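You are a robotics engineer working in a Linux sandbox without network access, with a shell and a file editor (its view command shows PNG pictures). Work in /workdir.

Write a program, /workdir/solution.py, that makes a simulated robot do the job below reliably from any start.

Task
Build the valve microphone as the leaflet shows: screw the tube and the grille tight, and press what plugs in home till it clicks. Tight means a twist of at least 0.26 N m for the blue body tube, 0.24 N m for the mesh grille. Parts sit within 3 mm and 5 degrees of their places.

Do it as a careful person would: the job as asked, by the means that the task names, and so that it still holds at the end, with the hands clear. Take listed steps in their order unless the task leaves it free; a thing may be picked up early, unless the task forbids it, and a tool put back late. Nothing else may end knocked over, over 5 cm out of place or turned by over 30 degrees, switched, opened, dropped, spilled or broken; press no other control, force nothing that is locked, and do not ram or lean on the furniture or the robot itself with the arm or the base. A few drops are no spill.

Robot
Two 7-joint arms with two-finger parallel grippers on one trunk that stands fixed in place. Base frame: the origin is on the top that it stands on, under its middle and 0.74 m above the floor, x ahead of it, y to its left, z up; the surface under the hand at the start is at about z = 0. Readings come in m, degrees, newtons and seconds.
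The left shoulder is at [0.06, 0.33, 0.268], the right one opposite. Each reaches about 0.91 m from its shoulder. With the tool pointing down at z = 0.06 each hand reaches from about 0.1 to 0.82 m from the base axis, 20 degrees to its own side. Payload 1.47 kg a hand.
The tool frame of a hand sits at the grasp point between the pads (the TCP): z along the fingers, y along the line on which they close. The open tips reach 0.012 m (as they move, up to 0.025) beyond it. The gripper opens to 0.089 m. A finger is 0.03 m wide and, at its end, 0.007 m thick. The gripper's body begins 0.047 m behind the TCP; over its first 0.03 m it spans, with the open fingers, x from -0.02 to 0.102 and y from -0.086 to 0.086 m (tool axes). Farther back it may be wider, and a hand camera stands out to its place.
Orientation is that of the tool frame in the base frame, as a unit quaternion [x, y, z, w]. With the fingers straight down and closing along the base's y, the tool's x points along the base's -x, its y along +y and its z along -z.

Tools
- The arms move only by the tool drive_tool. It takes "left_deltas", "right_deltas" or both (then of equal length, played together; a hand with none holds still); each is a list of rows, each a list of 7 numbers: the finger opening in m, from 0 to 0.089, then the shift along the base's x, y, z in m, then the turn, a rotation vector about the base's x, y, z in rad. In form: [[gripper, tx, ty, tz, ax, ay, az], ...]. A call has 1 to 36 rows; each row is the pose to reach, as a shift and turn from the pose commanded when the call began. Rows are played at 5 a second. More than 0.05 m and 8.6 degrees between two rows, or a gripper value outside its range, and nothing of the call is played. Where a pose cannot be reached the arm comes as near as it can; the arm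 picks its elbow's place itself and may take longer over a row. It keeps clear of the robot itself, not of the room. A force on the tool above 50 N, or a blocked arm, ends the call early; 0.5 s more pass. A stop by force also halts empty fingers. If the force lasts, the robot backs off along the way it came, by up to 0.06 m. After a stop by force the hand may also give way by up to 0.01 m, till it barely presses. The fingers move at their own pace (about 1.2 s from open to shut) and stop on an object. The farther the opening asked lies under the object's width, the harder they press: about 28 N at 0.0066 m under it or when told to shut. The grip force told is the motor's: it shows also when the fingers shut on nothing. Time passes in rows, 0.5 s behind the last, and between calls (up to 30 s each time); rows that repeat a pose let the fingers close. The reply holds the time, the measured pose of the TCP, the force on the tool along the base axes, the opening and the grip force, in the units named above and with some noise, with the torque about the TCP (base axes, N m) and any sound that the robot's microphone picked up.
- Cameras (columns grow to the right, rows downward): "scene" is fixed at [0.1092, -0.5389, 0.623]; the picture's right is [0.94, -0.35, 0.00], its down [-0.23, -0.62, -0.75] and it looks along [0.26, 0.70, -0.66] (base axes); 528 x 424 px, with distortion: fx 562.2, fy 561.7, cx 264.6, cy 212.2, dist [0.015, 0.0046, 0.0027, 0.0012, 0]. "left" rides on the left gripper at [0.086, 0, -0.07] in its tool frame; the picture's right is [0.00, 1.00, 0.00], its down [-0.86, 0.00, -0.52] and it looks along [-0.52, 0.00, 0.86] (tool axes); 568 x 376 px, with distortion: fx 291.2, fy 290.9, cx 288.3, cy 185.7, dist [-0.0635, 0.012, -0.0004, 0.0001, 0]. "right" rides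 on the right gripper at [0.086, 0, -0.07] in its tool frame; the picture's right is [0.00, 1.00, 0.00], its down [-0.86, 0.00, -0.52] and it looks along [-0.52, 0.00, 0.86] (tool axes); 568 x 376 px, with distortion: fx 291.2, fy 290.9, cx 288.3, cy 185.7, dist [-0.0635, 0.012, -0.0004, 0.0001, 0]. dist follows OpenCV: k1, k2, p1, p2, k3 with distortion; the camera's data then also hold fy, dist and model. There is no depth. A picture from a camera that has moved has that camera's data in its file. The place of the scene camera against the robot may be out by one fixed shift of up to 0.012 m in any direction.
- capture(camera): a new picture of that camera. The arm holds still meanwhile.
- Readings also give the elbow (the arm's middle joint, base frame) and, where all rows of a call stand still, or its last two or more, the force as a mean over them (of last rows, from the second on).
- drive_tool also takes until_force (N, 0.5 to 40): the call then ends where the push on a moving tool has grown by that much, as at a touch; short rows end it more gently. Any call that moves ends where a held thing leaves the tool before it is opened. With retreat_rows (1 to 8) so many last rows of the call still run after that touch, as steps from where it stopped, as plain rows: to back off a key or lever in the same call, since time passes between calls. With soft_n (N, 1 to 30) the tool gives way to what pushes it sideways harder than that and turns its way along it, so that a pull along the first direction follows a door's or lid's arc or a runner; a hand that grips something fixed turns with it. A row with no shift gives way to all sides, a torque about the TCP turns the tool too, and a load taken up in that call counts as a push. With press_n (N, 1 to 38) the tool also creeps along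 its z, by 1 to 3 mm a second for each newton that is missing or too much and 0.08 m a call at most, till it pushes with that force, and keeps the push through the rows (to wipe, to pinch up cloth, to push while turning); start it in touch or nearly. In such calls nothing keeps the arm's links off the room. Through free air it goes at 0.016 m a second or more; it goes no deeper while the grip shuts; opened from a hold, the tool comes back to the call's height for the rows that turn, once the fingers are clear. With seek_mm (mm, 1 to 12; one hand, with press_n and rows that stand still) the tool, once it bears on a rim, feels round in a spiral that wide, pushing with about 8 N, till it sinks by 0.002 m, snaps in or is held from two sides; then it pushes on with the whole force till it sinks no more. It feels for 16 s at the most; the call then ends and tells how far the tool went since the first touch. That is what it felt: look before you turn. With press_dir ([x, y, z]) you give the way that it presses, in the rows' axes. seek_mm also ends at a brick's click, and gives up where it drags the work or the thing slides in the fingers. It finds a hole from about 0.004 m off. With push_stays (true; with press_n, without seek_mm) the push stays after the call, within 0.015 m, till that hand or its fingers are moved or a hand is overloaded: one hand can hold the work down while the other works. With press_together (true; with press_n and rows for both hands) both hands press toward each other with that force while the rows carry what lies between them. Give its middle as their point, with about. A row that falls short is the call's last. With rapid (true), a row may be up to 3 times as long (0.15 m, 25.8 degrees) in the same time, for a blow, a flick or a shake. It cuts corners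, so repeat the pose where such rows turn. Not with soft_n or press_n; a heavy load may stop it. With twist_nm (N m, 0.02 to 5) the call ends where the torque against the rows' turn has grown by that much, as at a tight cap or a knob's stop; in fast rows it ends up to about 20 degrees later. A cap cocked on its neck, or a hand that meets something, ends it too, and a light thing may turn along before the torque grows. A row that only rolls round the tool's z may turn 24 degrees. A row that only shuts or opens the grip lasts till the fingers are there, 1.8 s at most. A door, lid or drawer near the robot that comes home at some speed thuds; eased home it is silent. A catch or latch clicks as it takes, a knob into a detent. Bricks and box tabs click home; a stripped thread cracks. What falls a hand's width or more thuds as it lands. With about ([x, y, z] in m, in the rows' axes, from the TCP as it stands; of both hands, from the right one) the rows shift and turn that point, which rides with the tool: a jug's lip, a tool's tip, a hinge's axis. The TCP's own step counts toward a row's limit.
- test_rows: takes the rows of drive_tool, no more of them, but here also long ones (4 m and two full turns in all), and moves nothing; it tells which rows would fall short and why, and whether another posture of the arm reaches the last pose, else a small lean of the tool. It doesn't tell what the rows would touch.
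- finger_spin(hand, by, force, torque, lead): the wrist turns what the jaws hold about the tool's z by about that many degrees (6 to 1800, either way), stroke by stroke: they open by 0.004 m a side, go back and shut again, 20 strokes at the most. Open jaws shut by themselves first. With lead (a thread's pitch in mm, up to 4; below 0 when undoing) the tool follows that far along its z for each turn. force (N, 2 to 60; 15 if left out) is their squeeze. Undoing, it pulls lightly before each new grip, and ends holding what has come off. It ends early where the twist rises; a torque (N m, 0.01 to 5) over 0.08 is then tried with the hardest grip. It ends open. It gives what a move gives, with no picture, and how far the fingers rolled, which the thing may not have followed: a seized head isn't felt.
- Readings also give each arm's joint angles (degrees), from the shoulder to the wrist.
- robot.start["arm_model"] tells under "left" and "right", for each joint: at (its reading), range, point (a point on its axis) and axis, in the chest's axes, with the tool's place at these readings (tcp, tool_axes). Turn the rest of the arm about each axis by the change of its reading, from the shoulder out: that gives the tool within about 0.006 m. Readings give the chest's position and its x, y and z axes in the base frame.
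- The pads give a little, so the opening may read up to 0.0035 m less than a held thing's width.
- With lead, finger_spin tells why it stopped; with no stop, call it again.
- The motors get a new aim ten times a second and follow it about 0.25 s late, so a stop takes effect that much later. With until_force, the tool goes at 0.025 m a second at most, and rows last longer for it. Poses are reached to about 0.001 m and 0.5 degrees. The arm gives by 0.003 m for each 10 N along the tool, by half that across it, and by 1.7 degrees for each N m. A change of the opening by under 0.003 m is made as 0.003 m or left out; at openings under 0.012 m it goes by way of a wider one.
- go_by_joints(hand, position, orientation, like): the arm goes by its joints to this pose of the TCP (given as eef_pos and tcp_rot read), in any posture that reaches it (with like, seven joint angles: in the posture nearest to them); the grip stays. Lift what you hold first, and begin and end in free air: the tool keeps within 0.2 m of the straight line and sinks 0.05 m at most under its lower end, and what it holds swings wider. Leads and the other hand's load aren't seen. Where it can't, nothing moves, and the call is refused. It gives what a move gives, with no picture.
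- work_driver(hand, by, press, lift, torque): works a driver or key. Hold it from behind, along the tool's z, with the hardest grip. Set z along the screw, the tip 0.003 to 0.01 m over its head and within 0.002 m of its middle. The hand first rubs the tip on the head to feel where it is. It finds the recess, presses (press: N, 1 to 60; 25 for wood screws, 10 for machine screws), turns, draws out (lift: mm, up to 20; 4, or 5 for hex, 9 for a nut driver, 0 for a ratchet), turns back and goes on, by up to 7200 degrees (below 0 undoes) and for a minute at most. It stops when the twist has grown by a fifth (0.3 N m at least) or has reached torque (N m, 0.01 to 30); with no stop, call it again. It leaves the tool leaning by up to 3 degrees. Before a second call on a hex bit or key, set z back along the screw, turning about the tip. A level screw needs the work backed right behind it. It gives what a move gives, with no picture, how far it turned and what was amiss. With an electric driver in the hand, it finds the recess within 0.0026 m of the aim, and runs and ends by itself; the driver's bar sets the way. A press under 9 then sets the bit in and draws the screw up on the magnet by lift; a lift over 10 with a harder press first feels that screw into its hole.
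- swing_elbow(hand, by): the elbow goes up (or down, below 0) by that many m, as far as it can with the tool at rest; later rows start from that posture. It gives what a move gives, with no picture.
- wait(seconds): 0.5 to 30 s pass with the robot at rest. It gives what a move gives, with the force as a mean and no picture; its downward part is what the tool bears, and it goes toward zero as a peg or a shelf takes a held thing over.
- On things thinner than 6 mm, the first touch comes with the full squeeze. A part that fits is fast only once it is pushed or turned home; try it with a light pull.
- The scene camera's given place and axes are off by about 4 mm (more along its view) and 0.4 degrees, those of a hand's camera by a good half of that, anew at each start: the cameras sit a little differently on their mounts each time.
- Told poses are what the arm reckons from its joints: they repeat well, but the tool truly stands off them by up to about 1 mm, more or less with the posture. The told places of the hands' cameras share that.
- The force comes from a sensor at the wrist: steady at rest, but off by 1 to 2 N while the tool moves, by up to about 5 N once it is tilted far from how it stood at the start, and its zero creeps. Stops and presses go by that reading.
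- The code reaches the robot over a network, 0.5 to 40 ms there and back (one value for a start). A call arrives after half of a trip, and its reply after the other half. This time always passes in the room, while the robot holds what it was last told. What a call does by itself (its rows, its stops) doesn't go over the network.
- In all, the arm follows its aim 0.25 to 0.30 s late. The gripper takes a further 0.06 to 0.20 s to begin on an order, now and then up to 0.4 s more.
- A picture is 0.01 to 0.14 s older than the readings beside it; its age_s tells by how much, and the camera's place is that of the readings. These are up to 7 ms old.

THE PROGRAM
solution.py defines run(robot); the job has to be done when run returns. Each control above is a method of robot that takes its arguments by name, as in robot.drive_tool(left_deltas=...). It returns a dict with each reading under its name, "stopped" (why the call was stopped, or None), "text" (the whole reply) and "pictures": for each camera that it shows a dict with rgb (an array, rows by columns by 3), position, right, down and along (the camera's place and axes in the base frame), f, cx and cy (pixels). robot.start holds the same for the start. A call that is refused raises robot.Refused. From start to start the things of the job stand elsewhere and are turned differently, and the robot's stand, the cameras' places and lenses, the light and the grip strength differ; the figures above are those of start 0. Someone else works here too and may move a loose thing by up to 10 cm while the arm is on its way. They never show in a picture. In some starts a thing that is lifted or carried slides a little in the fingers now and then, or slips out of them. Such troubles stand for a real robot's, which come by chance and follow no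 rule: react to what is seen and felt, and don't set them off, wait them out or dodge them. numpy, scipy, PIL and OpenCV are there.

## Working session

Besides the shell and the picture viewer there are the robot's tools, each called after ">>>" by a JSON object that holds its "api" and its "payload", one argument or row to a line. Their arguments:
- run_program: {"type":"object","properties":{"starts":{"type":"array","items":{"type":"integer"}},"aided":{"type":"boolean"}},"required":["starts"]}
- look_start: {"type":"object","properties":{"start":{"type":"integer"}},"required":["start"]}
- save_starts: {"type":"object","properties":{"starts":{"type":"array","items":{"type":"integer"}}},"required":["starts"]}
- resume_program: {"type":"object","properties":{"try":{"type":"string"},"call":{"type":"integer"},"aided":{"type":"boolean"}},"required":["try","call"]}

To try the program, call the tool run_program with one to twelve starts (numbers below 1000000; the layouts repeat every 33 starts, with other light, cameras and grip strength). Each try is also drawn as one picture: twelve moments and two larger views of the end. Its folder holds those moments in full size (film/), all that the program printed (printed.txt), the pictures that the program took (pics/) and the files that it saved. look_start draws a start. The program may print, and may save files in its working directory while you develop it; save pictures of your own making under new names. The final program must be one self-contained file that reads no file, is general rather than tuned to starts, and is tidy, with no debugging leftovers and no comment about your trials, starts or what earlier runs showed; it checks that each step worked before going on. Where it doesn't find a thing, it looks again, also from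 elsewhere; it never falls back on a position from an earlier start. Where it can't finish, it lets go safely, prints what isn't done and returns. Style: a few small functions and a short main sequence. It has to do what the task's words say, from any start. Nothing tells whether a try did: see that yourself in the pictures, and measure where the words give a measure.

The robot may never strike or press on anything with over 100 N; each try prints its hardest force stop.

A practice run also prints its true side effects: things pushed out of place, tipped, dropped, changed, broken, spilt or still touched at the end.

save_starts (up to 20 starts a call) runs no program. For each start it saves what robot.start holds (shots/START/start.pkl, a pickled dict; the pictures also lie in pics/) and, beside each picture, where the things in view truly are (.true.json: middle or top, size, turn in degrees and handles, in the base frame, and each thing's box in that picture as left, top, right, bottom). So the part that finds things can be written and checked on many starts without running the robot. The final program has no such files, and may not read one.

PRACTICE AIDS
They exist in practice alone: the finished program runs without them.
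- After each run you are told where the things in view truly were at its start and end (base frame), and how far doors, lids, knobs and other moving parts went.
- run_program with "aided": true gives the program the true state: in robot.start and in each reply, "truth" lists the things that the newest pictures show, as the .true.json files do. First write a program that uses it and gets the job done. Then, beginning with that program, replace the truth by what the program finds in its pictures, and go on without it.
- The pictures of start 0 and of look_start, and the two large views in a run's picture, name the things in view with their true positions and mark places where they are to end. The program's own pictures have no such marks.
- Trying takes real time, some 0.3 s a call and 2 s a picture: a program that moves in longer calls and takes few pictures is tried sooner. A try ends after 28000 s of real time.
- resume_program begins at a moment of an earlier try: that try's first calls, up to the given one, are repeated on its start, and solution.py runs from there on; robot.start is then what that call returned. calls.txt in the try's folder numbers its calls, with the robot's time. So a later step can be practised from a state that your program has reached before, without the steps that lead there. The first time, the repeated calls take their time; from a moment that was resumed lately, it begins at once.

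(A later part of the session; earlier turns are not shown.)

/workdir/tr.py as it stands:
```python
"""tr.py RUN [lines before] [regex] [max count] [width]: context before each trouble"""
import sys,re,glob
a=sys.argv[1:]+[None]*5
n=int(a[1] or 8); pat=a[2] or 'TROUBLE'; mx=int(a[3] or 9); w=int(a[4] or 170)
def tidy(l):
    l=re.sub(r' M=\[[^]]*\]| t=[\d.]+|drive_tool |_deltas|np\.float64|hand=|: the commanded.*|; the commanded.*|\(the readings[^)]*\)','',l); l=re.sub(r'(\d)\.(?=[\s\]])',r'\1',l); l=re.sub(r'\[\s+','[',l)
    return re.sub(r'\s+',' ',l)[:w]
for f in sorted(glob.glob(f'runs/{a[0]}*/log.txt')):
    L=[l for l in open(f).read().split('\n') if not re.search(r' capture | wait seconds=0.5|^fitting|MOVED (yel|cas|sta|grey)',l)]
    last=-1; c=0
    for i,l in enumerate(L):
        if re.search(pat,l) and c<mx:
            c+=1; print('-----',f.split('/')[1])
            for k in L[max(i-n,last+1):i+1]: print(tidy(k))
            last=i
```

```bash
cd /workdir && python tr.py 033_start1 10 | cut -c1-260
```

```text
----- 033_start1
 #1157 right=4x[0 0.28 0.23 0.63 0.05 -0.06 -0 ] -> p=[366.8 0.8 161.8] F=[-0.73 -1.1 2.71] w=14.1 g=28.4 
 #1158 right=4x[0 -0.01 -0.01 -0.03 -0 0 0 ] -> p=[366.8 0.8 161.8] F=[-0.71 -1.03 2.69] w=14.1 g=28.0 
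 #1159 right=4x[0 -0.02 -0.01 -0.04 -0 0 0 ] -> p=[366.8 0.8 161.8] F=[-0.71 -1 2.66] w=14.1 g=28.0 
 #1160 right=4x[0 -0.02 -0.02 -0.05 -0 0 0 ] -> p=[366.8 0.8 161.8] F=[-0.73 -0.95 2.65] w=14.1 g=28.1 
 #1161 right=4x[0 -0.02 -0.02 -0.05 -0 0 0 ] -> p=[366.7 0.8 161.8] F=[-0.72 -0.88 2.64] w=14.1 g=27.7 
 #1162 right=4x[0 -0.02 -0.02 -0.06 -0 0.01 0 ] -> p=[366.7 0.9 161.8] F=[-0.72 -0.86 2.62] w=14.1 g=28.2 
 #1163 right=4x[0 -0.03 -0.02 -0.07 -0.01 0.01 0 ] -> p=[366.7 0.9 161.8] F=[-0.72 -0.81 2.6 ] w=14.1 g=28.1 
 #1164 right=4x[0 -0.03 -0.03 -0.07 -0.01 0.01 0 ] -> p=[366.7 0.9 161.8] F=[-0.7 -0.78 2.63] w=14.1 g=28.2 
 #1165 right=4x[0 -0.03 -0.02 -0.06 -0 0.01 0 ] -> p=[367.3 0.9 161.8] F=[-1.95 -1.29 4.52] w=14.1 g=28.0 
 #1166 right=4x[0 0.31 0.26 0.71 0.06 -0.06 -0.01] -> p=[367.3 1.3 161.8] F=[-1.09 -1.07 2.83] w=14.1 g=28.3 
TROUBLE the post did not go in
----- 033_start1
 #1316 right=4x[0 0.01 0 0.01 0 -0 -0 ] -> p=[367.9 5.8 161.7] F=[0.22 -0.06 2.67] w=14.1 g=27.8 
 #1317 right=4x[0 0.01 0 0.01 0 -0 -0 ] -> p=[367.9 5.8 161.7] F=[0.24 -0.04 2.69] w=14.1 g=28.0 
 #1318 right=4x[0 0.01 0.01 0.02 0 -0 -0 ] -> p=[367.9 5.8 161.7] F=[0.22 -0.04 2.69] w=14.1 g=27.2 
 #1319 right=4x[0 0.01 0.01 0.02 0 -0 -0 ] -> p=[367.9 5.8 161.7] F=[0.26 -0.04 2.69] w=14.1 g=27.9 
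 #1320 right=4x[0 0.01 0.01 0.02 0 -0 -0 ] -> p=[367.9 5.8 161.7] F=[0.27 -0.02 2.67] w=14.1 g=27.8 
 #1321 right=4x[0 0.01 0 0.01 0 -0 -0 ] -> p=[367.9 5.8 161.7] F=[0.26 0 2.66] w=14.1 g=27.9 
 #1322 right=4x[0 0 0 0.01 0 -0 -0 ] -> p=[367.9 5.8 161.7] F=[0.31 0 2.65] w=14.1 g=28.2 
 #1323 right=4x[0 0 0 0 0 -0 -0] -> p=[367.9 5.8 161.7] F=[0.28 -0.02 2.67] w=14.1 g=28.3 
 #1324 right=4x[0 0.01 0 0.01 0 -0 -0 ] -> p=[367.9 5.8 161.7] F=[0.27 -0.02 2.66] w=14.1 g=28.1 
 #1325 right=4x[0 0 0 0.01 0 -0 -0 ] -> p=[367.9 5.8 161.7] F=[0.28 -0.01 2.68] w=14.1 g=27.5 
TROUBLE the post did not go in
----- 033_start1
 #1373 go_by_joints left -> p=[349.5 215.9 302.8] F=[-0.2 -0.7 0.2] w=88.8 g=0.1 q=[3 -4 26 110 -10 108 79] dq=2 
 #1374 go_by_joints left -> p=[351.3 163.7 288.6] F=[-0.3 -0.7 0.3] w=88.8 g=0.0 q=[-7 5 45 104 -10 110 -1] dq=1 
 #1375 go_by_joints left -> p=[345.3 114.8 291.3] F=[-0.3 -0.9 -0.1] w=88.8 g=0.0 q=[-15 14 62 98 -12 112 -81] dq=1 
 #1376 go_by_joints left -> p=[338 76.3 320.3] F=[-0.3 -0.4 0.3] w=88.8 g=0.1 q=[-24 24 80 92 -13 114 -160] dq=0 
 #1377 go_by_joints left -> p=[337.3 76.7 255 ] F=[-0.2 -0.7 0.6] w=88.8 g=0.2 q=[-25 25 79 102 -15 104 -160] dq=1 
found beige board 0.61 c=[311 285.4 10.4] tilt=0.0 TRUE [310 285 11] tilt=0 yaw=-90.0
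found purple board 0.63 c=[311.4 -205.3 16.6] tilt=0.0 TRUE [310 -205 17] tilt=0 yaw=-90.0
found base 0.48 c=[364.3 61.5 42.1] tilt=0.0 TRUE [363 63 42] tilt=0 yaw=2.0
found pop screen 0.77 c=[371.2 -280.2 61.8] tilt=0.7 TRUE [370 -280 62] tilt=0 yaw=-90.0
found post 0.38 c=[514.1 -556.5 4.4] tilt=89.7 TRUE [216 -6 63] tilt=0 yaw=-44.0
TROUBLE no hand reaches the post
----- 033_start1
 #1414 go_by_joints left -> p=[346.3 290.3 255.3] F=[0 -0.9 0.1] w=88.8 g=0.0 q=[70 -19 -58 122 -7 99 -161] dq=2 
route [0.68 0 0 ] 7
 #1417 go_by_joints left -> p=[346.4 290.4 255.3] F=[-0.1 -0.9 0.1] w=88.8 g=0.1 q=[70 -19 -58 122 -7 99 -161] dq=2 
 #1418 go_by_joints left -> p=[357.1 200.7 277.5] F=[-0.2 -0.8 0.2] w=88.8 g=0.1 q=[49 -9 -28 116 4 97 -157] dq=1 
 #1419 go_by_joints left -> p=[346.7 99.5 254.7] F=[0 -0.8 -0.2] w=88.8 g=0.0 q=[40 2 -11 111 15 96 -154] dq=11 
found beige board 0.59 c=[310.9 285.5 10.4] tilt=0.0 TRUE [310 285 11] tilt=0 yaw=-90.0
found purple board 0.62 c=[310.8 -205.7 16.3] tilt=0.0 TRUE [310 -205 17] tilt=0 yaw=-90.0
found base 0.54 c=[364.5 62.9 42 ] tilt=0.0 TRUE [363 63 42] tilt=0 yaw=2.0
found pop screen 0.65 c=[370.8 -280.7 61.3] tilt=0.6 TRUE [370 -280 62] tilt=0 yaw=-90.0
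found post 0.38 c=[507.7 153.6 4.7] tilt=90.4 TRUE [216 -6 63] tilt=0 yaw=-44.0
TROUBLE no hand reaches the post
----- 033_start12
 #130 right=4x[0 -0.26 -0.72 -1.87 -0.17 0.07 -0 ] -> p=[267.2 156.9 129 ] F=[0.79 0.13 14.46] w=13.6 g=28.2 
 #131 right=4x[0 -0.17 -1.02 -2.02 -0.2 0.08 -0.02] -> p=[267.3 156.6 128.5] F=[-0.14 -0.72 17.37] w=13.6 g=28.1 
 #132 right=4x[0 -0.6 -1.25 -2.27 -0.25 0.11 0 ] -> p=[266.3 153.8 125.6] F=[-0.86 -3.36 17.8 ] w=13.6 g=28.1 
 #133 right=4x[0 -0.75 -2.16 -2.84 -0.36 0.15 -0.01] -> p=[265.9 152.7 119.7] F=[0.64 1.15 11.14] w=13.6 g=27.9 
pressed transformer 11.42 -5.84 c=[264 147.2 85.6] tilt=1.3 TRUE [265 152 92] tilt=10 yaw=-81.0
 #134 right=4x[0 1.07 2.72 4.92 0.53 -0.23 0.01] -> p=[265.9 152.7 120.1] F=[0.14 -0.75 5.91] w=13.6 g=27.9 
 #135 right=4x[0 0.52 0.99 2.35 0.22 -0.1 -0.01] -> p=[265.9 152.7 120.9] F=[-0.04 -1.53 3.78] w=13.6 g=28.0 
 #136 right=4x[0 0.31 0.27 1.31 0.1 -0.05 -0.01] -> p=[265.8 152.5 121 ] F=[-0.27 -2.19 3.57] w=13.6 g=28.1 
 #137 right=4x[0 0.22 0.01 1.07 0.06 -0.03 -0.01] -> p=[265.8 152.7 121.3] F=[-0.28 -3.09 1.97] w=13.6 g=27.7 
 #138 right=4x[0 0.16 -0.65 0.24 -0.04 0 -0.03] -> p=[265.8 152.4 121.4] F=[0.35 -0.83 0.81] w=13.6 g=27.9 
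TROUBLE the transformer did not click home
----- 033_start12
seat circuit board [0.05 1.31]
== CHECKPOINT 457 held cpu=150
route [1.23 0.01 0 ] 7
 #458 go_by_joints left -> p=[396.8 230.8 161.5] F=[0.4 1.7 0.5] w=22.0 g=28.2 q=[22 -24 -2 154 -15 42 47] dq=0 
 #459 go_by_joints left -> p=[371.3 228.9 270.2] F=[0.3 1.9 -0.1] w=22.0 g=27.9 q=[25 -36 -1 144 -9 65 42] dq=0 
 #460 go_by_joints left -> p=[320.3 182.9 244.9] F=[0.4 1.8 0.5] w=22.0 g=28.3 q=[44 -10 1 126 -19 95 9] dq=2 
 #461 go_by_joints left -> p=[272.8 119.7 269.9] F=[0.2 1.7 0.4] w=22.0 g=28.3 q=[67 17 1 107 -29 126 -23] dq=2 
 #462 go_by_joints left -> p=[272.6 119.9 252.6] F=[0.2 1.6 0.6] w=22.0 g=27.6 q=[66 19 2 108 -28 123 -22] dq=2 
 #463 left=2x[0 0.1 0.09 -9.98 0.09 0.12 0 ] until_force=8 -> p=[272.7 119.9 242 ] F=[0.2 1.7 0.7] w=22.0 g=28.2 
base there circuit board 0.00
TROUBLE the base is not where it was
----- 033_start12
== CHECKPOINT 508 held cpu=180
route [1.21 0.01 0 ] 7
 #509 go_by_joints left -> p=[338.3 76.5 269.9] F=[0.6 1.9 0.6] w=22.0 g=27.2 q=[-25 24 79 100 -14 106 -161] dq=0 
 #510 go_by_joints left -> p=[271.1 151.6 242.2] F=[0.8 1.5 0.5] w=22.0 g=28.0 q=[-34 8 68 116 6 109 -110] dq=2 
 #511 go_by_joints left -> p=[223.3 176.7 236 ] F=[0.6 1.7 0.7] w=22.0 g=28.2 q=[-41 -9 54 132 27 112 -61] dq=1 
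 #512 go_by_joints left -> p=[226.3 167.3 243 ] F=[-0.2 2 0.8] w=22.0 g=28.2 q=[-48 -26 41 148 48 115 -11] dq=1 
 #513 go_by_joints left -> p=[273.6 174.7 269.9] F=[0.1 2.1 0.3] w=22.0 g=27.7 q=[-58 -43 29 164 68 119 39] dq=3 
 #514 go_by_joints left -> p=[273.5 174.6 245.6] F=[0.1 1.9 1.1] w=22.0 g=28.0 q=[-58 -39 32 165 68 115 35] dq=3 
 #515 left=2x[0 -0.45 -9.74 -2.2 0.25 0.07 0.11] until_force=8 -> p=[272.6 164.7 244 ] F=[-0.2 2 1.1] w=22.0 g=27.8 
base there circuit board 0.00
TROUBLE the base is not where it was
----- 033_start12
looked for post 0.39 c=[370.7 -96.2 71.2] tilt=0.1 TRUE [370 -97 72] tilt=0 yaw=-90.0
choices post ('left', (2.16), 1.5, (13.9, -14), 14) ('right', (2.04), 1.5, (13.9, -14), 14)
route [0.26 0 0 ] 7
 #1173 go_by_joints right -> p=[369.9 -68.6 208.5] F=[0.5 0.3 0.3] w=25.5 g=0.0 q=[41 -6 -2 125 2 67 73] dq=4 
 #1174 go_by_joints right -> p=[396.9 -95.8 213.1] F=[-0.5 -0.3 0.2] w=25.5 g=0.1 q=[38 -1 -7 119 7 74 27] dq=6 
seen post 0.34 0.89 2 c=[370.8 -96.8 71.1] tilt=0.1 c=[370.4 -96.8 71.2] tilt=0.0 TRUE [370 -97 72] tilt=0 yaw=-90.0
choices post ('right', (2.05), 1.5, (13.9, -14), 14)
 #1177 right=7x[25.9 -12.7 -1.21 -48.87 0.16 -0.11 -0.43] until_force=8 -> p=[384.1 -96.6 163.3] F=[0 0.3 0.2] w=25.5 g=0.1 
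moved post 0.30 c=[369.7 -97 71.5] tilt=0.1 TRUE [370 -97 72] tilt=0 yaw=-90.0
 #1180 right=8x[25.9 14.65 0.48 58.18 0 0 0 ] until_force=8 -> p=[397.9 -95.8 222 ] F=[0.2 -0.1 0.3] w=25.5 g=0.1 
TROUBLE the post is not where it was
----- 033_start12
route [0.86 0 0 ] 7
 #1215 go_by_joints left -> p=[461.6 404.6 285.4] F=[0.7 2.7 1.3] w=88.9 g=0.0 q=[-17 -7 -1 115 13 81 -64] dq=1 
 #1216 go_by_joints left -> p=[334 722.4 330.7] F=[1 2.5 1.6] w=88.9 g=0.1 q=[-36 -0 -19 100 -0 80 0] dq=19 
vantage right 5.40 [-0.03 0.02 0.2 ]
route [1.07 0 0 ] 7
 #1217 go_by_joints right -> p=[335.5 -723.2 379.8] F=[0 0 0.6] w=88.4 g=0.1 q=[-35 1 -21 90 1 88 -1] dq=0 
 #1218 go_by_joints right -> p=[494.4 -425.1 381.1] F=[-0.4 0.1 0.5] w=88.4 g=0.1 q=[-13 -5 -1 97 2 89 -62] dq=10 
 #1219 go_by_joints right -> p=[410.5 -120.7 380.5] F=[0 0.1 0.8] w=88.4 g=0.1 q=[28 -11 1 104 3 89 -121] dq=2 
 #1220 go_by_joints right -> p=[410.5 -120.6 207.8] F=[0.1 -0.4 0 ] w=88.4 g=0.0 q=[28 -9 2 130 3 61 -122] dq=2 
looked for post 0.27 c=[371.2 -96.9 71.3] tilt=0.3 TRUE [370 -97 72] tilt=0 yaw=-90.0
TROUBLE the post is not where it was
----- 033_start12
 #1264 go_by_joints left -> p=[390.4 264.2 293 ] F=[1.1 2.6 1.5] w=88.9 g=0.0 q=[-42 -7 42 112 16 102 -70] dq=3 
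 #1265 go_by_joints left -> p=[335.1 721.9 331.4] F=[0.9 2.6 1.5] w=88.9 g=0.1 q=[-66 -0 11 100 -0 80 0] dq=11 
vantage right 5.46 [-0.03 -0.02 0.2 ]
route [1.38 0.03 0 ] 7
 #1266 go_by_joints right -> p=[456.9 -550.7 331.6] F=[-0.1 0.1 0.3] w=88.4 g=0.1 q=[-28 -6 1 106 -4 79 31] dq=1 
 #1267 go_by_joints right -> p=[489 -355.4 329 ] F=[0.5 0.1 0.2] w=88.4 g=0.0 q=[-1 -11 2 113 -8 77 61] dq=1 
 #1268 go_by_joints right -> p=[436.9 -178.4 325.2] F=[0.1 -0.1 0.3] w=88.4 g=0.0 q=[29 -16 0 119 -13 76 92] dq=1 
 #1269 go_by_joints right -> p=[319.1 -49.3 320 ] F=[0 0.3 0.3] w=88.4 g=0.0 q=[52 -22 4 126 -15 74 121] dq=3 
 #1270 go_by_joints right -> p=[320 -49 196.5] F=[0.1 0.2 0.3] w=88.4 g=0.1 q=[49 -17 6 142 -18 54 127] dq=5 
looked for post 0.28 c=[382.9 -92.7 69.2] tilt=10.2 TRUE [370 -97 72] tilt=0 yaw=-90.0
TROUBLE the post is not where it was
----- 033_start12
 #1316 go_by_joints left -> p=[477.6 395.9 283.2] F=[0.9 2.4 1.7] w=88.9 g=0.0 q=[16 1 -29 106 8 88 -77] dq=24 
 #1317 go_by_joints left -> p=[441.8 570.2 305.2] F=[0.9 2.6 1.6] w=88.9 g=0.0 q=[4 0 -38 103 4 84 -39] dq=36 
 #1318 go_by_joints left -> p=[334.6 722.2 331.4] F=[0.9 2.6 1.7] w=88.9 g=0.1 q=[-7 -0 -48 100 -0 80 0] dq=48 
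vantage right 5.57 [-0.03 -0.01 0.2 ]
route [1.21 0 0 ] 7
 #1319 go_by_joints right -> p=[334.2 -721.6 379.8] F=[-0.3 0.4 -0.1] w=88.4 g=0.0 q=[-48 1 -7 91 0 88 -0] dq=0 
 #1320 go_by_joints right -> p=[495.1 -407.2 375.8] F=[0 -0.3 0.6] w=88.4 g=0.0 q=[-25 2 14 88 3 99 -78] dq=16 
 #1321 go_by_joints right -> p=[389.5 -95 380 ] F=[0.2 -0.3 0.6] w=88.4 g=0.0 q=[17 4 14 86 7 110 -157] dq=12 
 #1322 go_by_joints right -> p=[389.8 -95.2 186.2] F=[-0.1 -0.3 0.2] w=88.4 g=0.0 q=[26 6 6 115 7 79 -161] dq=3 
looked for post 0.30 c=[371.1 -97.1 71 ] tilt=0.2 TRUE [370 -97 72] tilt=0 yaw=-90.0
TROUBLE the post is not where it was
----- 033_start14
looked for circuit board 0.60 c=[397 130.8 13 ] tilt=86.1 TRUE [396 131 13] tilt=86 yaw=-24.0
choices circuit board ('left', (6.44), 5.38, 'loose', 5) ('right', (6.64), 5.38, 'loose', 5)
route [0.22 0 0 ] 7
 #423 go_by_joints left -> p=[374.3 115.5 123.1] F=[-1.1 0.8 -0.3] w=11.5 g=0.0 q=[34 -11 -1 149 6 37 126] dq=1 
 #424 go_by_joints left -> p=[376.1 85.2 116.9] F=[-1.1 0.6 0.1] w=11.5 g=0.0 q=[37 -4 -1 142 6 41 98] dq=0 
seen circuit board 0.35 0.52 2 c=[396.9 131 13.2] tilt=85.9 c=[396.8 131 13.1] tilt=86.1 TRUE [396 131 13] tilt=86 yaw=-24.0
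choices circuit board ('left', (6.04), 5.38, 'loose', 5)
 #427 left=6x[11.8 -1.46 -2.6 -49.17 -0.15 0.12 -0.17] until_force=8 -> p=[374.3 83.4 68.1] F=[-1.1 0.6 0 ] w=11.5 g=0.0 
moved circuit board 0.30 c=[396.8 131 13.2] tilt=86.1 TRUE [396 131 13] tilt=86 yaw=-24.0
 #430 left=7x[11.8 1.18 3.91 59.86 0 0 0 ] until_force=8 -> p=[375.3 87.1 128.2] F=[-1.1 0.6 -0.1] w=11.5 g=0.1 
TROUBLE the circuit board is not where it was
----- 033_start14
route [0.31 0 0 ] 7
 #480 go_by_joints left -> p=[368.4 85.1 138.3] F=[-0.9 0.6 0 ] w=12.0 g=0.0 q=[33 -7 5 141 2 46 5] dq=6 
 #481 go_by_joints left -> p=[361.7 84.3 150.2] F=[-0.8 0.7 -0.1] w=12.0 g=0.1 q=[38 -9 2 141 -3 49 93] dq=3 
looked for circuit board 0.67 c=[396.7 131.2 13.1] tilt=86.0 TRUE [396 131 13] tilt=86 yaw=-24.0
choices circuit board ('left', (6.06), 5.38, 'loose', 5) ('right', (6.26), 5.38, 'loose', 5)
route [0.32 0 0 ] 7
 #484 go_by_joints left -> p=[368.8 83.1 133.4] F=[-1 0.8 0 ] w=12.0 g=0.1 q=[42 -6 -4 140 1 46 5] dq=4 
 #485 go_by_joints left -> p=[377.7 84.6 117.5] F=[-1 0.7 -0.1] w=12.0 g=0.1 q=[43 -3 -7 140 6 43 -83] dq=6 
moved circuit board 0.24 c=[397.9 131.7 13.6] tilt=87.4 TRUE [396 131 13] tilt=86 yaw=-24.0
 #488 left=3x[11.8 0.47 0.56 9.97 0 0 0 ] until_force=8 -> p=[378.4 85.9 127.5] F=[-1 0.6 -0.4] w=12.0 g=0.1 
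TROUBLE the circuit board is not where it was
----- 033_start14
route [0.35 0 0 ] 7
 #1042 go_by_joints right -> p=[315 -501.7 166.2] F=[-0.6 -1.2 -0.1] w=66.4 g=0.1 q=[-35 -27 -1 153 5 56 66] dq=0 
 #1043 go_by_joints right -> p=[348.2 -486.9 172.7] F=[-0.3 -1 0.2] w=66.4 g=0.1 q=[-28 -22 1 148 -2 57 144] dq=1 
looked for grille 0.38 c=[299.4 -498.2 32.9] tilt=179.4 TRUE [298 -497 33] tilt=180 yaw=-112.0
choices grille ('right', (0.8), 0.0, (54, 180), 54)
route [0.31 0 0 ] 7
 #1046 go_by_joints right -> p=[323 -494.1 162.9] F=[-0.6 -1.2 -0.2] w=66.4 g=0.0 q=[-32 -26 0 153 -1 54 66] dq=0 
 #1047 go_by_joints right -> p=[298.5 -498.5 150.9] F=[0 -1.6 0 ] w=66.4 g=0.2 q=[-35 -30 -1 158 -0 52 -10] dq=1 
moved grille 0.00 c=[298.1 -497.6 32.9] tilt=179.5 TRUE [298 -497 33] tilt=180 yaw=-112.0
 #1050 right=3x[66 -0.06 -0.01 10 0 0 0 ] until_force=8 -> p=[298.5 -498.7 161 ] F=[-0.5 -1.8 -0.6] w=66.4 g=0.0 
TROUBLE the grille is not where it was
----- 033_start14
 #1120 go_by_joints right -> p=[345.7 -507.5 172.2] F=[-0.6 -1 -0.3] w=65.9 g=0.2 q=[-32 -20 1 146 -1 57 159] dq=1 
looked for grille 0.42 c=[299.6 -498.6 32.9] tilt=179.5 TRUE [298 -497 33] tilt=180 yaw=-112.0
choices grille ('right', (0.78), 0.0, (54, 180), 54)
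route [0.46 0 0 ] 7
 #1123 go_by_joints right -> p=[333.2 -505 167.4] F=[-0.8 -1.3 0.3] w=65.9 g=0.1 q=[-33 -22 1 149 -1 56 98] dq=0 
 #1124 go_by_joints right -> p=[322.1 -502.7 162.2] F=[-1 -1.1 -0.1] w=65.9 g=0.1 q=[-33 -25 0 152 -1 54 37] dq=1 
 #1125 go_by_joints right -> p=[310.2 -500 157 ] F=[-0.7 -1.6 0.3] w=65.9 g=0.0 q=[-34 -28 0 155 -0 53 -26] dq=0 
 #1126 go_by_joints right -> p=[299.7 -497.5 150.8] F=[-1 -1.1 0.2] w=65.9 g=0.1 q=[-33 -30 -2 158 -2 52 -86] dq=2 
moved grille 0.20 c=[297.9 -498.6 33.1] tilt=179.5 TRUE [298 -497 33] tilt=180 yaw=-112.0
 #1129 right=2x[66 0.01 0.07 10 0 0 0 ] until_force=8 -> p=[299.2 -497.2 160.6] F=[-0.4 -1.5 -0.5] w=65.9 g=0.1 
TROUBLE the grille is not where it was
----- 033_start14
moved grille 0.00 c=[299 -497.8 33 ] tilt=179.4 TRUE [298 -497 33] tilt=180 yaw=-112.0
 #1175 right=2x[66 0.03 0.14 10 0 0 0 ] until_force=8 -> p=[298.6 -497 160.7] F=[-0.7 -1.5 0 ] w=65.9 g=0.1 
choices grille ('right', (0.8), 0.0, (54, 180), 54)
vantage right 5.44 [0.03 0.01 0.2 ]
route [0.53 0 0 ] 7
 #1176 go_by_joints right -> p=[306.8 -512.2 165 ] F=[-0.6 -1.4 0 ] w=65.9 g=0.1 q=[-36 -25 0 151 -0 58 24] dq=0 
 #1177 go_by_joints right -> p=[315.4 -528.4 166.5] F=[-0.9 -1.1 0.1] w=65.9 g=0.1 q=[-36 -18 -2 144 -1 61 -31] dq=2 
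 #1178 go_by_joints right -> p=[322.2 -544.8 165.1] F=[-0.7 -1.1 0.1] w=65.9 g=0.0 q=[-39 -11 -0 138 0 65 -86] dq=0 
 #1179 go_by_joints right -> p=[329.2 -562 160.2] F=[-0.5 -1.1 0.3] w=65.9 g=0.1 q=[-36 -4 -5 131 0 69 -140] dq=5 
looked for grille 0.17 c=[315.9 -514.6 33.7] tilt=167.9 TRUE [298 -497 33] tilt=180 yaw=-112.0
TROUBLE the grille is not where it was
----- 033_start14
route [1.09 0.07 0 ] 31
 #1220 go_by_joints left -> p=[199 -36.4 285.4] F=[-0.9 0.7 0.5] w=88.8 g=0.0 q=[-12 25 79 102 7 98 -169] dq=1 
 #1221 go_by_joints left -> p=[322.8 306.2 334.2] F=[-1.2 0 -0.1] w=88.8 g=0.1 q=[-42 12 39 101 12 134 -104] dq=0 
 #1222 go_by_joints left -> p=[388.9 482.4 286.5] F=[-1.5 0 0 ] w=88.8 g=0.0 q=[-49 6 20 101 6 107 -52] dq=1 
 #1223 go_by_joints left -> p=[334.2 723.4 331.4] F=[-1.1 0.3 0.5] w=88.8 g=0.1 q=[-59 0 4 100 0 80 -0] dq=4 
vantage right 5.45 [0.08 -0.1 0.15]
route [0.5 0 0 ] 7
 #1224 go_by_joints right -> p=[348.1 -627.4 237.9] F=[-0.6 -1.5 0 ] w=88.8 g=0.1 q=[-50 -7 4 122 1 69 6] dq=2 
 #1225 go_by_joints right -> p=[320.9 -522.7 147 ] F=[-0.7 -1.5 0 ] w=88.8 g=0.1 q=[-38 -15 0 145 2 58 11] dq=0 
looked for grille 0.19 c=[155.1 -427.7 28.8] tilt=102.4 TRUE [298 -497 33] tilt=180 yaw=-112.0
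TROUBLE the grille is not where it was
----- 033_start18
in hand circuit board 0.75 c=[228.5 27.6 44.9] tilt=91.0 c=[228.6 27.4 44.4] tilt=90.6 0.49 TRUE [229 27 46] tilt=91 yaw=-34.0
seat circuit board [0.05 100 ]
== CHECKPOINT 445 held cpu=138
route [1.31 0.01 0 ] 7
 #446 go_by_joints right -> p=[202.3 -9.6 269.9] F=[0 0.5 -0.4] w=22.1 g=27.9 q=[61 -25 5 134 1 70 9] dq=1 
 #447 go_by_joints right -> p=[300.8 -81.5 252.6] F=[-0.5 -0.2 -0.4] w=22.1 g=27.8 q=[57 10 1 105 -16 108 -10] dq=1 
 #448 go_by_joints right -> p=[371.9 -129.5 269.7] F=[-0.4 -0.9 -2.5] w=22.1 g=28.1 q=[50 45 -1 74 -32 146 -28] dq=0 
 #449 go_by_joints right -> p=[371.2 -130 237.3] F=[-0.4 -0.7 -2.3] w=22.1 g=27.7 q=[50 48 -1 75 -30 143 -26] dq=0 
 #450 right=2x[0 -3.9 -8.99 -0.49 0.06 0.04 0.24] until_force=8 -> p=[366.9 -138.9 236.1] F=[-0.4 -0.6 -2 ] w=22.1 g=27.6 
base there circuit board 0.00
TROUBLE the base is not where it was
----- 033_start18
 #486 go_by_joints left -> p=[334.6 722.5 331.9] F=[0 0 -0.2] w=88.8 g=0.2 q=[-33 0 -22 100 0 80 0] dq=22 
route [1.46 0 0 ] 31
 #487 go_by_joints right -> p=[335.6 -721 379.8] F=[0.5 0.3 -0.2] w=22.1 g=28.3 q=[-47 1 -8 91 0 88 -0] dq=0 
 #488 go_by_joints right -> p=[436.3 -526.9 384.6] F=[0.3 0 -0.6] w=22.1 g=27.9 q=[-31 4 5 85 -3 106 -17] dq=9 
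 #489 go_by_joints right -> p=[428.8 -336.9 405.2] F=[0.2 0.2 -0.7] w=22.1 g=27.9 q=[0 6 2 80 -6 123 -34] dq=1 
 #490 go_by_joints right -> p=[402.7 -268.6 402.7] F=[0.2 -0.5 -1.2] w=22.1 g=27.5 q=[25 18 -1 74 -23 140 -37] dq=1 
 #491 go_by_joints right -> p=[359.4 -164 432.5] F=[-0.1 -0.8 -2.6] w=22.1 g=28.0 q=[51 30 -6 69 -41 157 -40] dq=1 
 #492 go_by_joints right -> p=[369.8 -130.8 236.6] F=[-0.6 -1.1 -2.4] w=22.1 g=27.8 q=[49 47 -0 76 -30 143 -25] dq=1 
 #493 right=3x[0 -4.54 -9.1 0.37 -0.31 -0.05 0.21] until_force=8 -> p=[364.3 -139.9 237.5] F=[-0.1 -0.4 -2.1] w=22.1 g=27.5 
base there circuit board 0.00
TROUBLE the base is not where it was
----- 033_start18
 #948 right=3x[38.6 0 0 0 0 0 0 ] -> p=[360.5 -151.9 205.8] F=[0.32 0.26 0.18] w=39.2 g=0.0 
 #949 right=7x[38.6 0 0 26.05 0 0 0 ] until_force=8 -> p=[360.5 -151.6 231.8] F=[0.1 -0.1 0.1] w=39.2 g=0.1 
DONE capsule c=[358.2 -157.3 185.9] tilt=0.3 TRUE [358 -158 186] tilt=0 yaw=-23.0
route [1.77 0.05 0 ] 79
 #952 go_by_joints left -> p=[316.7 17.9 317.4] F=[2.2 1.7 -1.7] w=74.8 g=0.0 q=[36 -47 11 165 -47 4 40] dq=1 
 #953 go_by_joints left -> p=[546.5 347.5 303.9] F=[1.8 0.3 -0.6] w=74.8 g=0.0 q=[-2 -16 4 130 -16 43 20] dq=0 
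 #954 go_by_joints left -> p=[479.9 335.9 420.3] F=[1 0.3 -0.7] w=74.8 g=0.0 q=[5 -19 2 109 -14 80 0] dq=0 
 #955 go_by_joints left -> p=[459.5 539 376.8] F=[0.8 0.2 -0.6] w=74.8 g=0.0 q=[-23 -9 -1 104 -7 80 0] dq=2 
 #956 go_by_joints left -> p=[334.4 722.6 331.2] F=[0.2 0.2 -0.8] w=74.8 g=0.1 q=[-37 -0 -18 100 0 80 -0] dq=18 
== CHECKPOINT 956 grille cpu=264
TROUBLE no hand reaches the grille
----- 033_start18
 #1002 go_by_joints left -> p=[441.1 229.7 373.3] F=[0.1 0 -0.3] w=88.8 g=0.1 q=[26 2 -19 90 12 108 -112] dq=11 
 #1003 go_by_joints left -> p=[476.8 395.1 370.6] F=[0.2 -0.1 -0.4] w=88.8 g=0.1 q=[15 2 -29 90 8 102 -75] dq=24 
 #1004 go_by_joints left -> p=[441 570.1 372.8] F=[0.4 0.3 -0.7] w=88.8 g=0.0 q=[-29 1 -5 91 4 95 -37] dq=3 
 #1005 go_by_joints left -> p=[336.2 721.5 380.2] F=[0.7 0.3 -0.4] w=88.8 g=0.1 q=[-39 1 -16 91 0 88 -0] dq=16 
 #1006 go_by_joints left -> p=[334.7 722.9 331.4] F=[0.6 0.2 -0.5] w=88.8 g=0.0 q=[-38 -0 -16 100 -0 80 -0] dq=16 
vantage right 5.45 [0 -0.08 0.18]
route [0.68 0 0 ] 7
 #1007 go_by_joints right -> p=[366.7 -589.4 241.4] F=[0 0.4 0.1] w=88.8 g=0.0 q=[-18 -15 -22 129 -4 64 36] dq=1 
 #1008 go_by_joints right -> p=[330 -470.9 152.2] F=[0 0.3 0 ] w=88.8 g=0.0 q=[-25 -29 1 158 -7 49 71] dq=0 
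looked for grille 0.56 c=[330.7 -459.2 35.6] tilt=89.1 TRUE [331 -460 36] tilt=90 yaw=10.0
TROUBLE no hand reaches the grille
----- 033_start18
route [1.1 0 0 ] 7
 #1043 go_by_joints left -> p=[337.8 123.4 380.4] F=[0 0.3 0 ] w=88.8 g=0.0 q=[19 -15 -1 110 26 101 -121] dq=0 
 #1044 go_by_joints left -> p=[460.2 405.3 373.6] F=[0.5 0.6 -0.3] w=88.8 g=0.1 q=[-18 -7 -1 100 13 95 -60] dq=0 
 #1045 go_by_joints left -> p=[334.4 722.3 380.5] F=[0.5 0.2 -0.4] w=88.8 g=0.1 q=[-36 1 -19 91 0 88 -0] dq=19 
 #1046 go_by_joints left -> p=[335.1 721.9 331.3] F=[0.7 0.2 -0.2] w=88.8 g=0.1 q=[-36 -0 -19 100 0 80 0] dq=19 
vantage right 5.50 [-0.04 -0.12 0.15]
route [0.8 0 0 ] 7
 #1047 go_by_joints right -> p=[447.1 -458.6 245.8] F=[-0.1 0.7 0.6] w=88.8 g=0.1 q=[-11 -14 -10 130 5 62 58] dq=1 
 #1048 go_by_joints right -> p=[361 -237.9 148.8] F=[-0.2 0.6 -0.1] w=88.8 g=0.0 q=[14 -28 -2 159 9 45 117] dq=1 
looked for grille 0.22 c=[380.1 -217.4 40.3] tilt=98.7 TRUE [331 -460 36] tilt=90 yaw=10.0
TROUBLE the grille is not where it was
----- 033_start18
 #1088 go_by_joints left -> p=[420.1 159.4 459.6] F=[2 -0.2 0.3] w=88.8 g=0.0 q=[-16 9 71 80 -42 124 -160] dq=1 
 #1089 go_by_joints left -> p=[481 366.2 405 ] F=[0.9 0.1 0.2] w=88.8 g=0.1 q=[-38 2 43 85 -15 106 -80] dq=2 
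 #1090 go_by_joints left -> p=[451.2 552.7 387.5] F=[0.9 0.1 0 ] w=88.8 g=0.2 q=[-51 2 26 88 -8 97 -40] dq=5 
 #1091 go_by_joints left -> p=[336.1 721.5 380.3] F=[0.8 0.2 -0.6] w=88.8 g=0.0 q=[-64 1 9 91 0 88 0] dq=9 
 #1092 go_by_joints left -> p=[335 722.6 331.1] F=[0.8 0.3 -0.5] w=88.8 g=0.1 q=[-63 -0 8 100 0 80 -0] dq=8 
vantage right 5.46 [0 0.08 0.18]
route [0.74 0 0 ] 7
 #1093 go_by_joints right -> p=[356.8 -602.3 259.9] F=[0.1 0.3 0.1] w=88.8 g=0.1 q=[-45 -16 6 129 -7 65 -52] dq=0 
 #1094 go_by_joints right -> p=[331.2 -484.7 170 ] F=[0.1 0.7 -0.3] w=88.8 g=0.0 q=[-24 -31 0 157 -14 50 -105] dq=1 
looked for grille 0.58 c=[330.6 -460.3 33.5] tilt=89.1 TRUE [331 -460 36] tilt=90 yaw=10.0
TROUBLE no hand reaches the grille
----- 033_start19
route [0.3 0 0 ] 7
 #470 go_by_joints left -> p=[372.5 450.3 135.7] F=[0.2 0.4 0 ] w=21.9 g=0.1 q=[-22 -19 1 153 -1 45 94] dq=1 
 #471 go_by_joints left -> p=[386.5 481.1 116 ] F=[0.1 0.4 0.3] w=21.9 g=0.1 q=[-27 -10 3 148 1 43 152] dq=3 
seen rubber ring 0.80 0.81 2 c=[384.9 458.1 13.6] tilt=2.9 c=[385.8 458.1 12.3] tilt=0.4 TRUE [384 459 13] tilt=0 yaw=24.0
choices rubber ring ('left', (5.92), 5.35, 'loose', 6)
 #474 left=6x[22 0.62 -2.67 -49.55 2.82 0.52 -0.63] until_force=8 -> p=[386.9 478.5 66.3] F=[0.3 0.3 0.3] w=21.9 g=0.0 
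seen rubber ring 0.75 0.80 3 c=[385 458 13.5] tilt=1.5 c=[385.7 457.7 12.5] tilt=0.6 TRUE [384 459 13] tilt=0 yaw=24.0
 #477 left=3x[22 -0.27 1.45 -10.56 -1.18 0.21 0.8 ] until_force=8 -> p=[387.2 480.3 56.2] F=[0.3 0.2 0.2] w=21.9 g=0.0 
 #478 left=12x[22 -0.92 0.04 -20.35 -0.39 -0.03 0.33] until_force=3.5 -> p=[386.2 479.9 35.6] F=[0.2 0.3 0.2] w=21.9 g=0.0 
 #479 left=3x[0 0 0 0 0 0 0] -> p=[386.2 479.9 35.6] F=[0.28 0.37 0.41] w=9.2 g=27.6 
TROUBLE the fingers did not close on the rubber ring as they should
----- 033_start19
 #1078 right=4x[0 -0.62 -1.75 -3.13 -0.37 0.12 0.01] -> p=[184.4 192.6 149.1] F=[0.61 -3.77 29.98] w=8.0 g=27.7 
 #1079 right=4x[0 -0.67 -2.19 -3.52 -0.42 0.14 -0 ] -> p=[183.7 189.4 142 ] F=[0.92 -4.92 26.12] w=8.0 g=28.0 
 #1080 right=4x[0 -0.44 -2.57 -3.75 -0.46 0.15 -0.03] -> p=[183.3 186.4 140.4] F=[0.77 -6.02 28.7 ] w=8.0 g=27.9 
 #1081 right=4x[0 -0.47 -2.87 -4 -0.49 0.16 -0.04] -> p=[182.6 182 133.2] F=[1.13 -7.21 25.47] w=8.0 g=27.9 
pressed post 27.02 -5.75 c=[185.3 204.8 69.1] tilt=1.4 TRUE [187 213 96] tilt=14 yaw=83.0
 #1082 right=4x[0 2.04 4.24 11.29 1.23 -0.44 -0.04] -> p=[183 183.8 134.2] F=[0.75 -4.96 11.72] w=8.0 g=27.9 
 #1083 right=4x[0 0.74 1.68 5.14 0.55 -0.2 -0 ] -> p=[183.4 184.2 134.4] F=[1.38 -2.59 3.91] w=8.0 g=28.0 
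 #1084 right=4x[0 0.43 0.47 1.95 0.2 -0.08 -0.02] -> p=[183.7 185.2 134.6] F=[1.05 -1.9 1.46] w=8.0 g=27.7 
 #1085 right=4x[0 0.03 0.1 0.89 0.09 -0.03 0.01] -> p=[183.7 185.6 134.7] F=[1.41 -1.39 0.32] w=8.0 g=27.9 
 #1086 right=4x[0 0.13 -0.04 0.49 0.04 -0.02 -0.01] -> p=[183.9 185.6 135.6] F=[1.47 0.28 -1.53] w=8.0 g=27.7 
TROUBLE the post did not click home
----- 033_start19
 #1087 right=15x[0 0 0 68.16 0 0 0 ] until_force=8 -> p=[183.8 185.7 203.7] F=[1.6 0.5 -1.6] w=8.0 g=28.1 
route [1.5 0.32 0 ] 127
 #1088 go_by_joints left -> p=[331.2 178.6 379.4] F=[1.6 -0.5 0.1] w=64.8 g=0.0 q=[30 21 -4 77 3 148 70] dq=2 
 #1089 go_by_joints left -> p=[296.9 318 374.8] F=[3 -0.4 0.8] w=64.8 g=0.0 q=[3 11 -1 98 1 147 48] dq=1 
 #1090 go_by_joints left -> p=[398.7 461 335.5] F=[1.5 0 0.4] w=64.8 g=0.1 q=[-24 6 -2 92 7 115 18] dq=1 
 #1091 go_by_joints left -> p=[398.7 715.6 425.2] F=[-0.1 0.5 -0.3] w=64.8 g=0.1 q=[-39 1 -16 86 14 84 -12] dq=15 
 #1092 go_by_joints left -> p=[335 722.4 330.4] F=[0.2 0.3 -0.4] w=64.8 g=0.0 q=[-38 -0 -17 100 0 80 0] dq=17 
 #1093 right=7x[0 -4.65 -35.4 35 0 0 0 ] until_force=8 -> p=[179 150.5 238.1] F=[1.6 0.6 -1.7] w=8.0 g=27.6 
no route [1.63 0.43 2.21] [[-60.1 17.7 126.2 147.4 -55.4 -0.7 33.8 ]
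 [-7.55 -17.18 0.63 131.14 -22.04 88.53 138.01]]
TROUBLE the right arm finds no way
----- 033_start19
 #1148 go_by_joints left -> p=[153.4 463.9 226.6] F=[3.3 -0.2 2.4] w=88.7 g=0.1 q=[-64 2 9 130 -0 117 0] dq=9 
 #1149 go_by_joints left -> p=[335 723.7 331.4] F=[0.1 0.5 -0.3] w=88.7 g=0.2 q=[-61 0 6 99 0 80 -0] dq=6 
vantage right 5.67 [0 -0.13 0.15]
route [1.54 0 0 ] 79
 #1150 go_by_joints right -> p=[302.9 -743 379.5] F=[0.6 1.4 -1.3] w=88.7 g=0.1 q=[-65 1 5 90 0 88 26] dq=1 
 #1151 go_by_joints right -> p=[460.1 -563.2 419.4] F=[0.6 1.5 -1.6] w=88.7 g=0.1 q=[-32 -8 -2 96 7 84 56] dq=1 
 #1152 go_by_joints right -> p=[525.3 -327.5 399.8] F=[0.7 1.6 -1.5] w=88.7 g=0.0 q=[0 -8 -3 99 6 81 94] dq=2 
 #1153 go_by_joints right -> p=[461.2 -90.9 379.7] F=[0.6 1.5 -1.5] w=88.7 g=0.0 q=[34 -8 -6 103 6 78 131] dq=2 
 #1154 go_by_joints right -> p=[310.9 62.7 173.9] F=[0.7 1.5 -1.5] w=88.7 g=0.0 q=[45 -2 10 130 7 44 141] dq=10 
looked for post 0.60 c=[306.6 60.3 -3.7] tilt=97.6 TRUE [304 49 16] tilt=90 yaw=101.0
TROUBLE no hand reaches the post
----- 033_start19
 #1224 go_by_joints right -> p=[303.3 31.3 174.3] F=[0.8 1.9 -1 ] w=20.1 g=0.0 q=[54 4 3 120 -3 65 -12] dq=3 
looked for post 0.50 c=[300 38.7 9.8] tilt=92.9 TRUE [304 49 16] tilt=90 yaw=101.0
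choices post ('left', (18.39), 3.83, (13.9, -105), 14) ('right', (18.38), 3.83, (13.9, 105), 14)
 #1227 right=10x[19.8 6.76 46.31 -66.76 21.44 -1.38 12.68] until_force=8 -> p=[310 77.9 108.4] F=[0.8 1.8 -0.9] w=20.1 g=0.0 
 #1228 right=3x[25.9 0 0 0 0 0 0 ] -> p=[310 77.9 108.3] F=[0.78 1.88 -0.89] w=26.0 g=0.0 
seen post 0.39 0.53 2 c=[300.2 40.1 7.6] tilt=90.0 c=[300.5 38.3 13.1] tilt=89.6 TRUE [304 49 16] tilt=90 yaw=101.0
choices post ('right', (18.55), 3.83, (13.9, 105), 14)
 #1231 right=6x[25.9 1.4 9.09 -49.07 3.07 2.52 -0.42] until_force=8 -> p=[311.6 86.7 58.6] F=[0.6 1.8 -0.9] w=26.0 g=0.1 
moved post 0.30 c=[300 40 12.2] tilt=96.8 TRUE [304 49 16] tilt=90 yaw=101.0
 #1234 right=8x[25.9 4.6 -16.05 57.63 0 0 0 ] until_force=8 -> p=[316.2 70.4 116 ] F=[0.9 1.8 -1 ] w=26.0 g=0.1 
TROUBLE the post is not where it was
```

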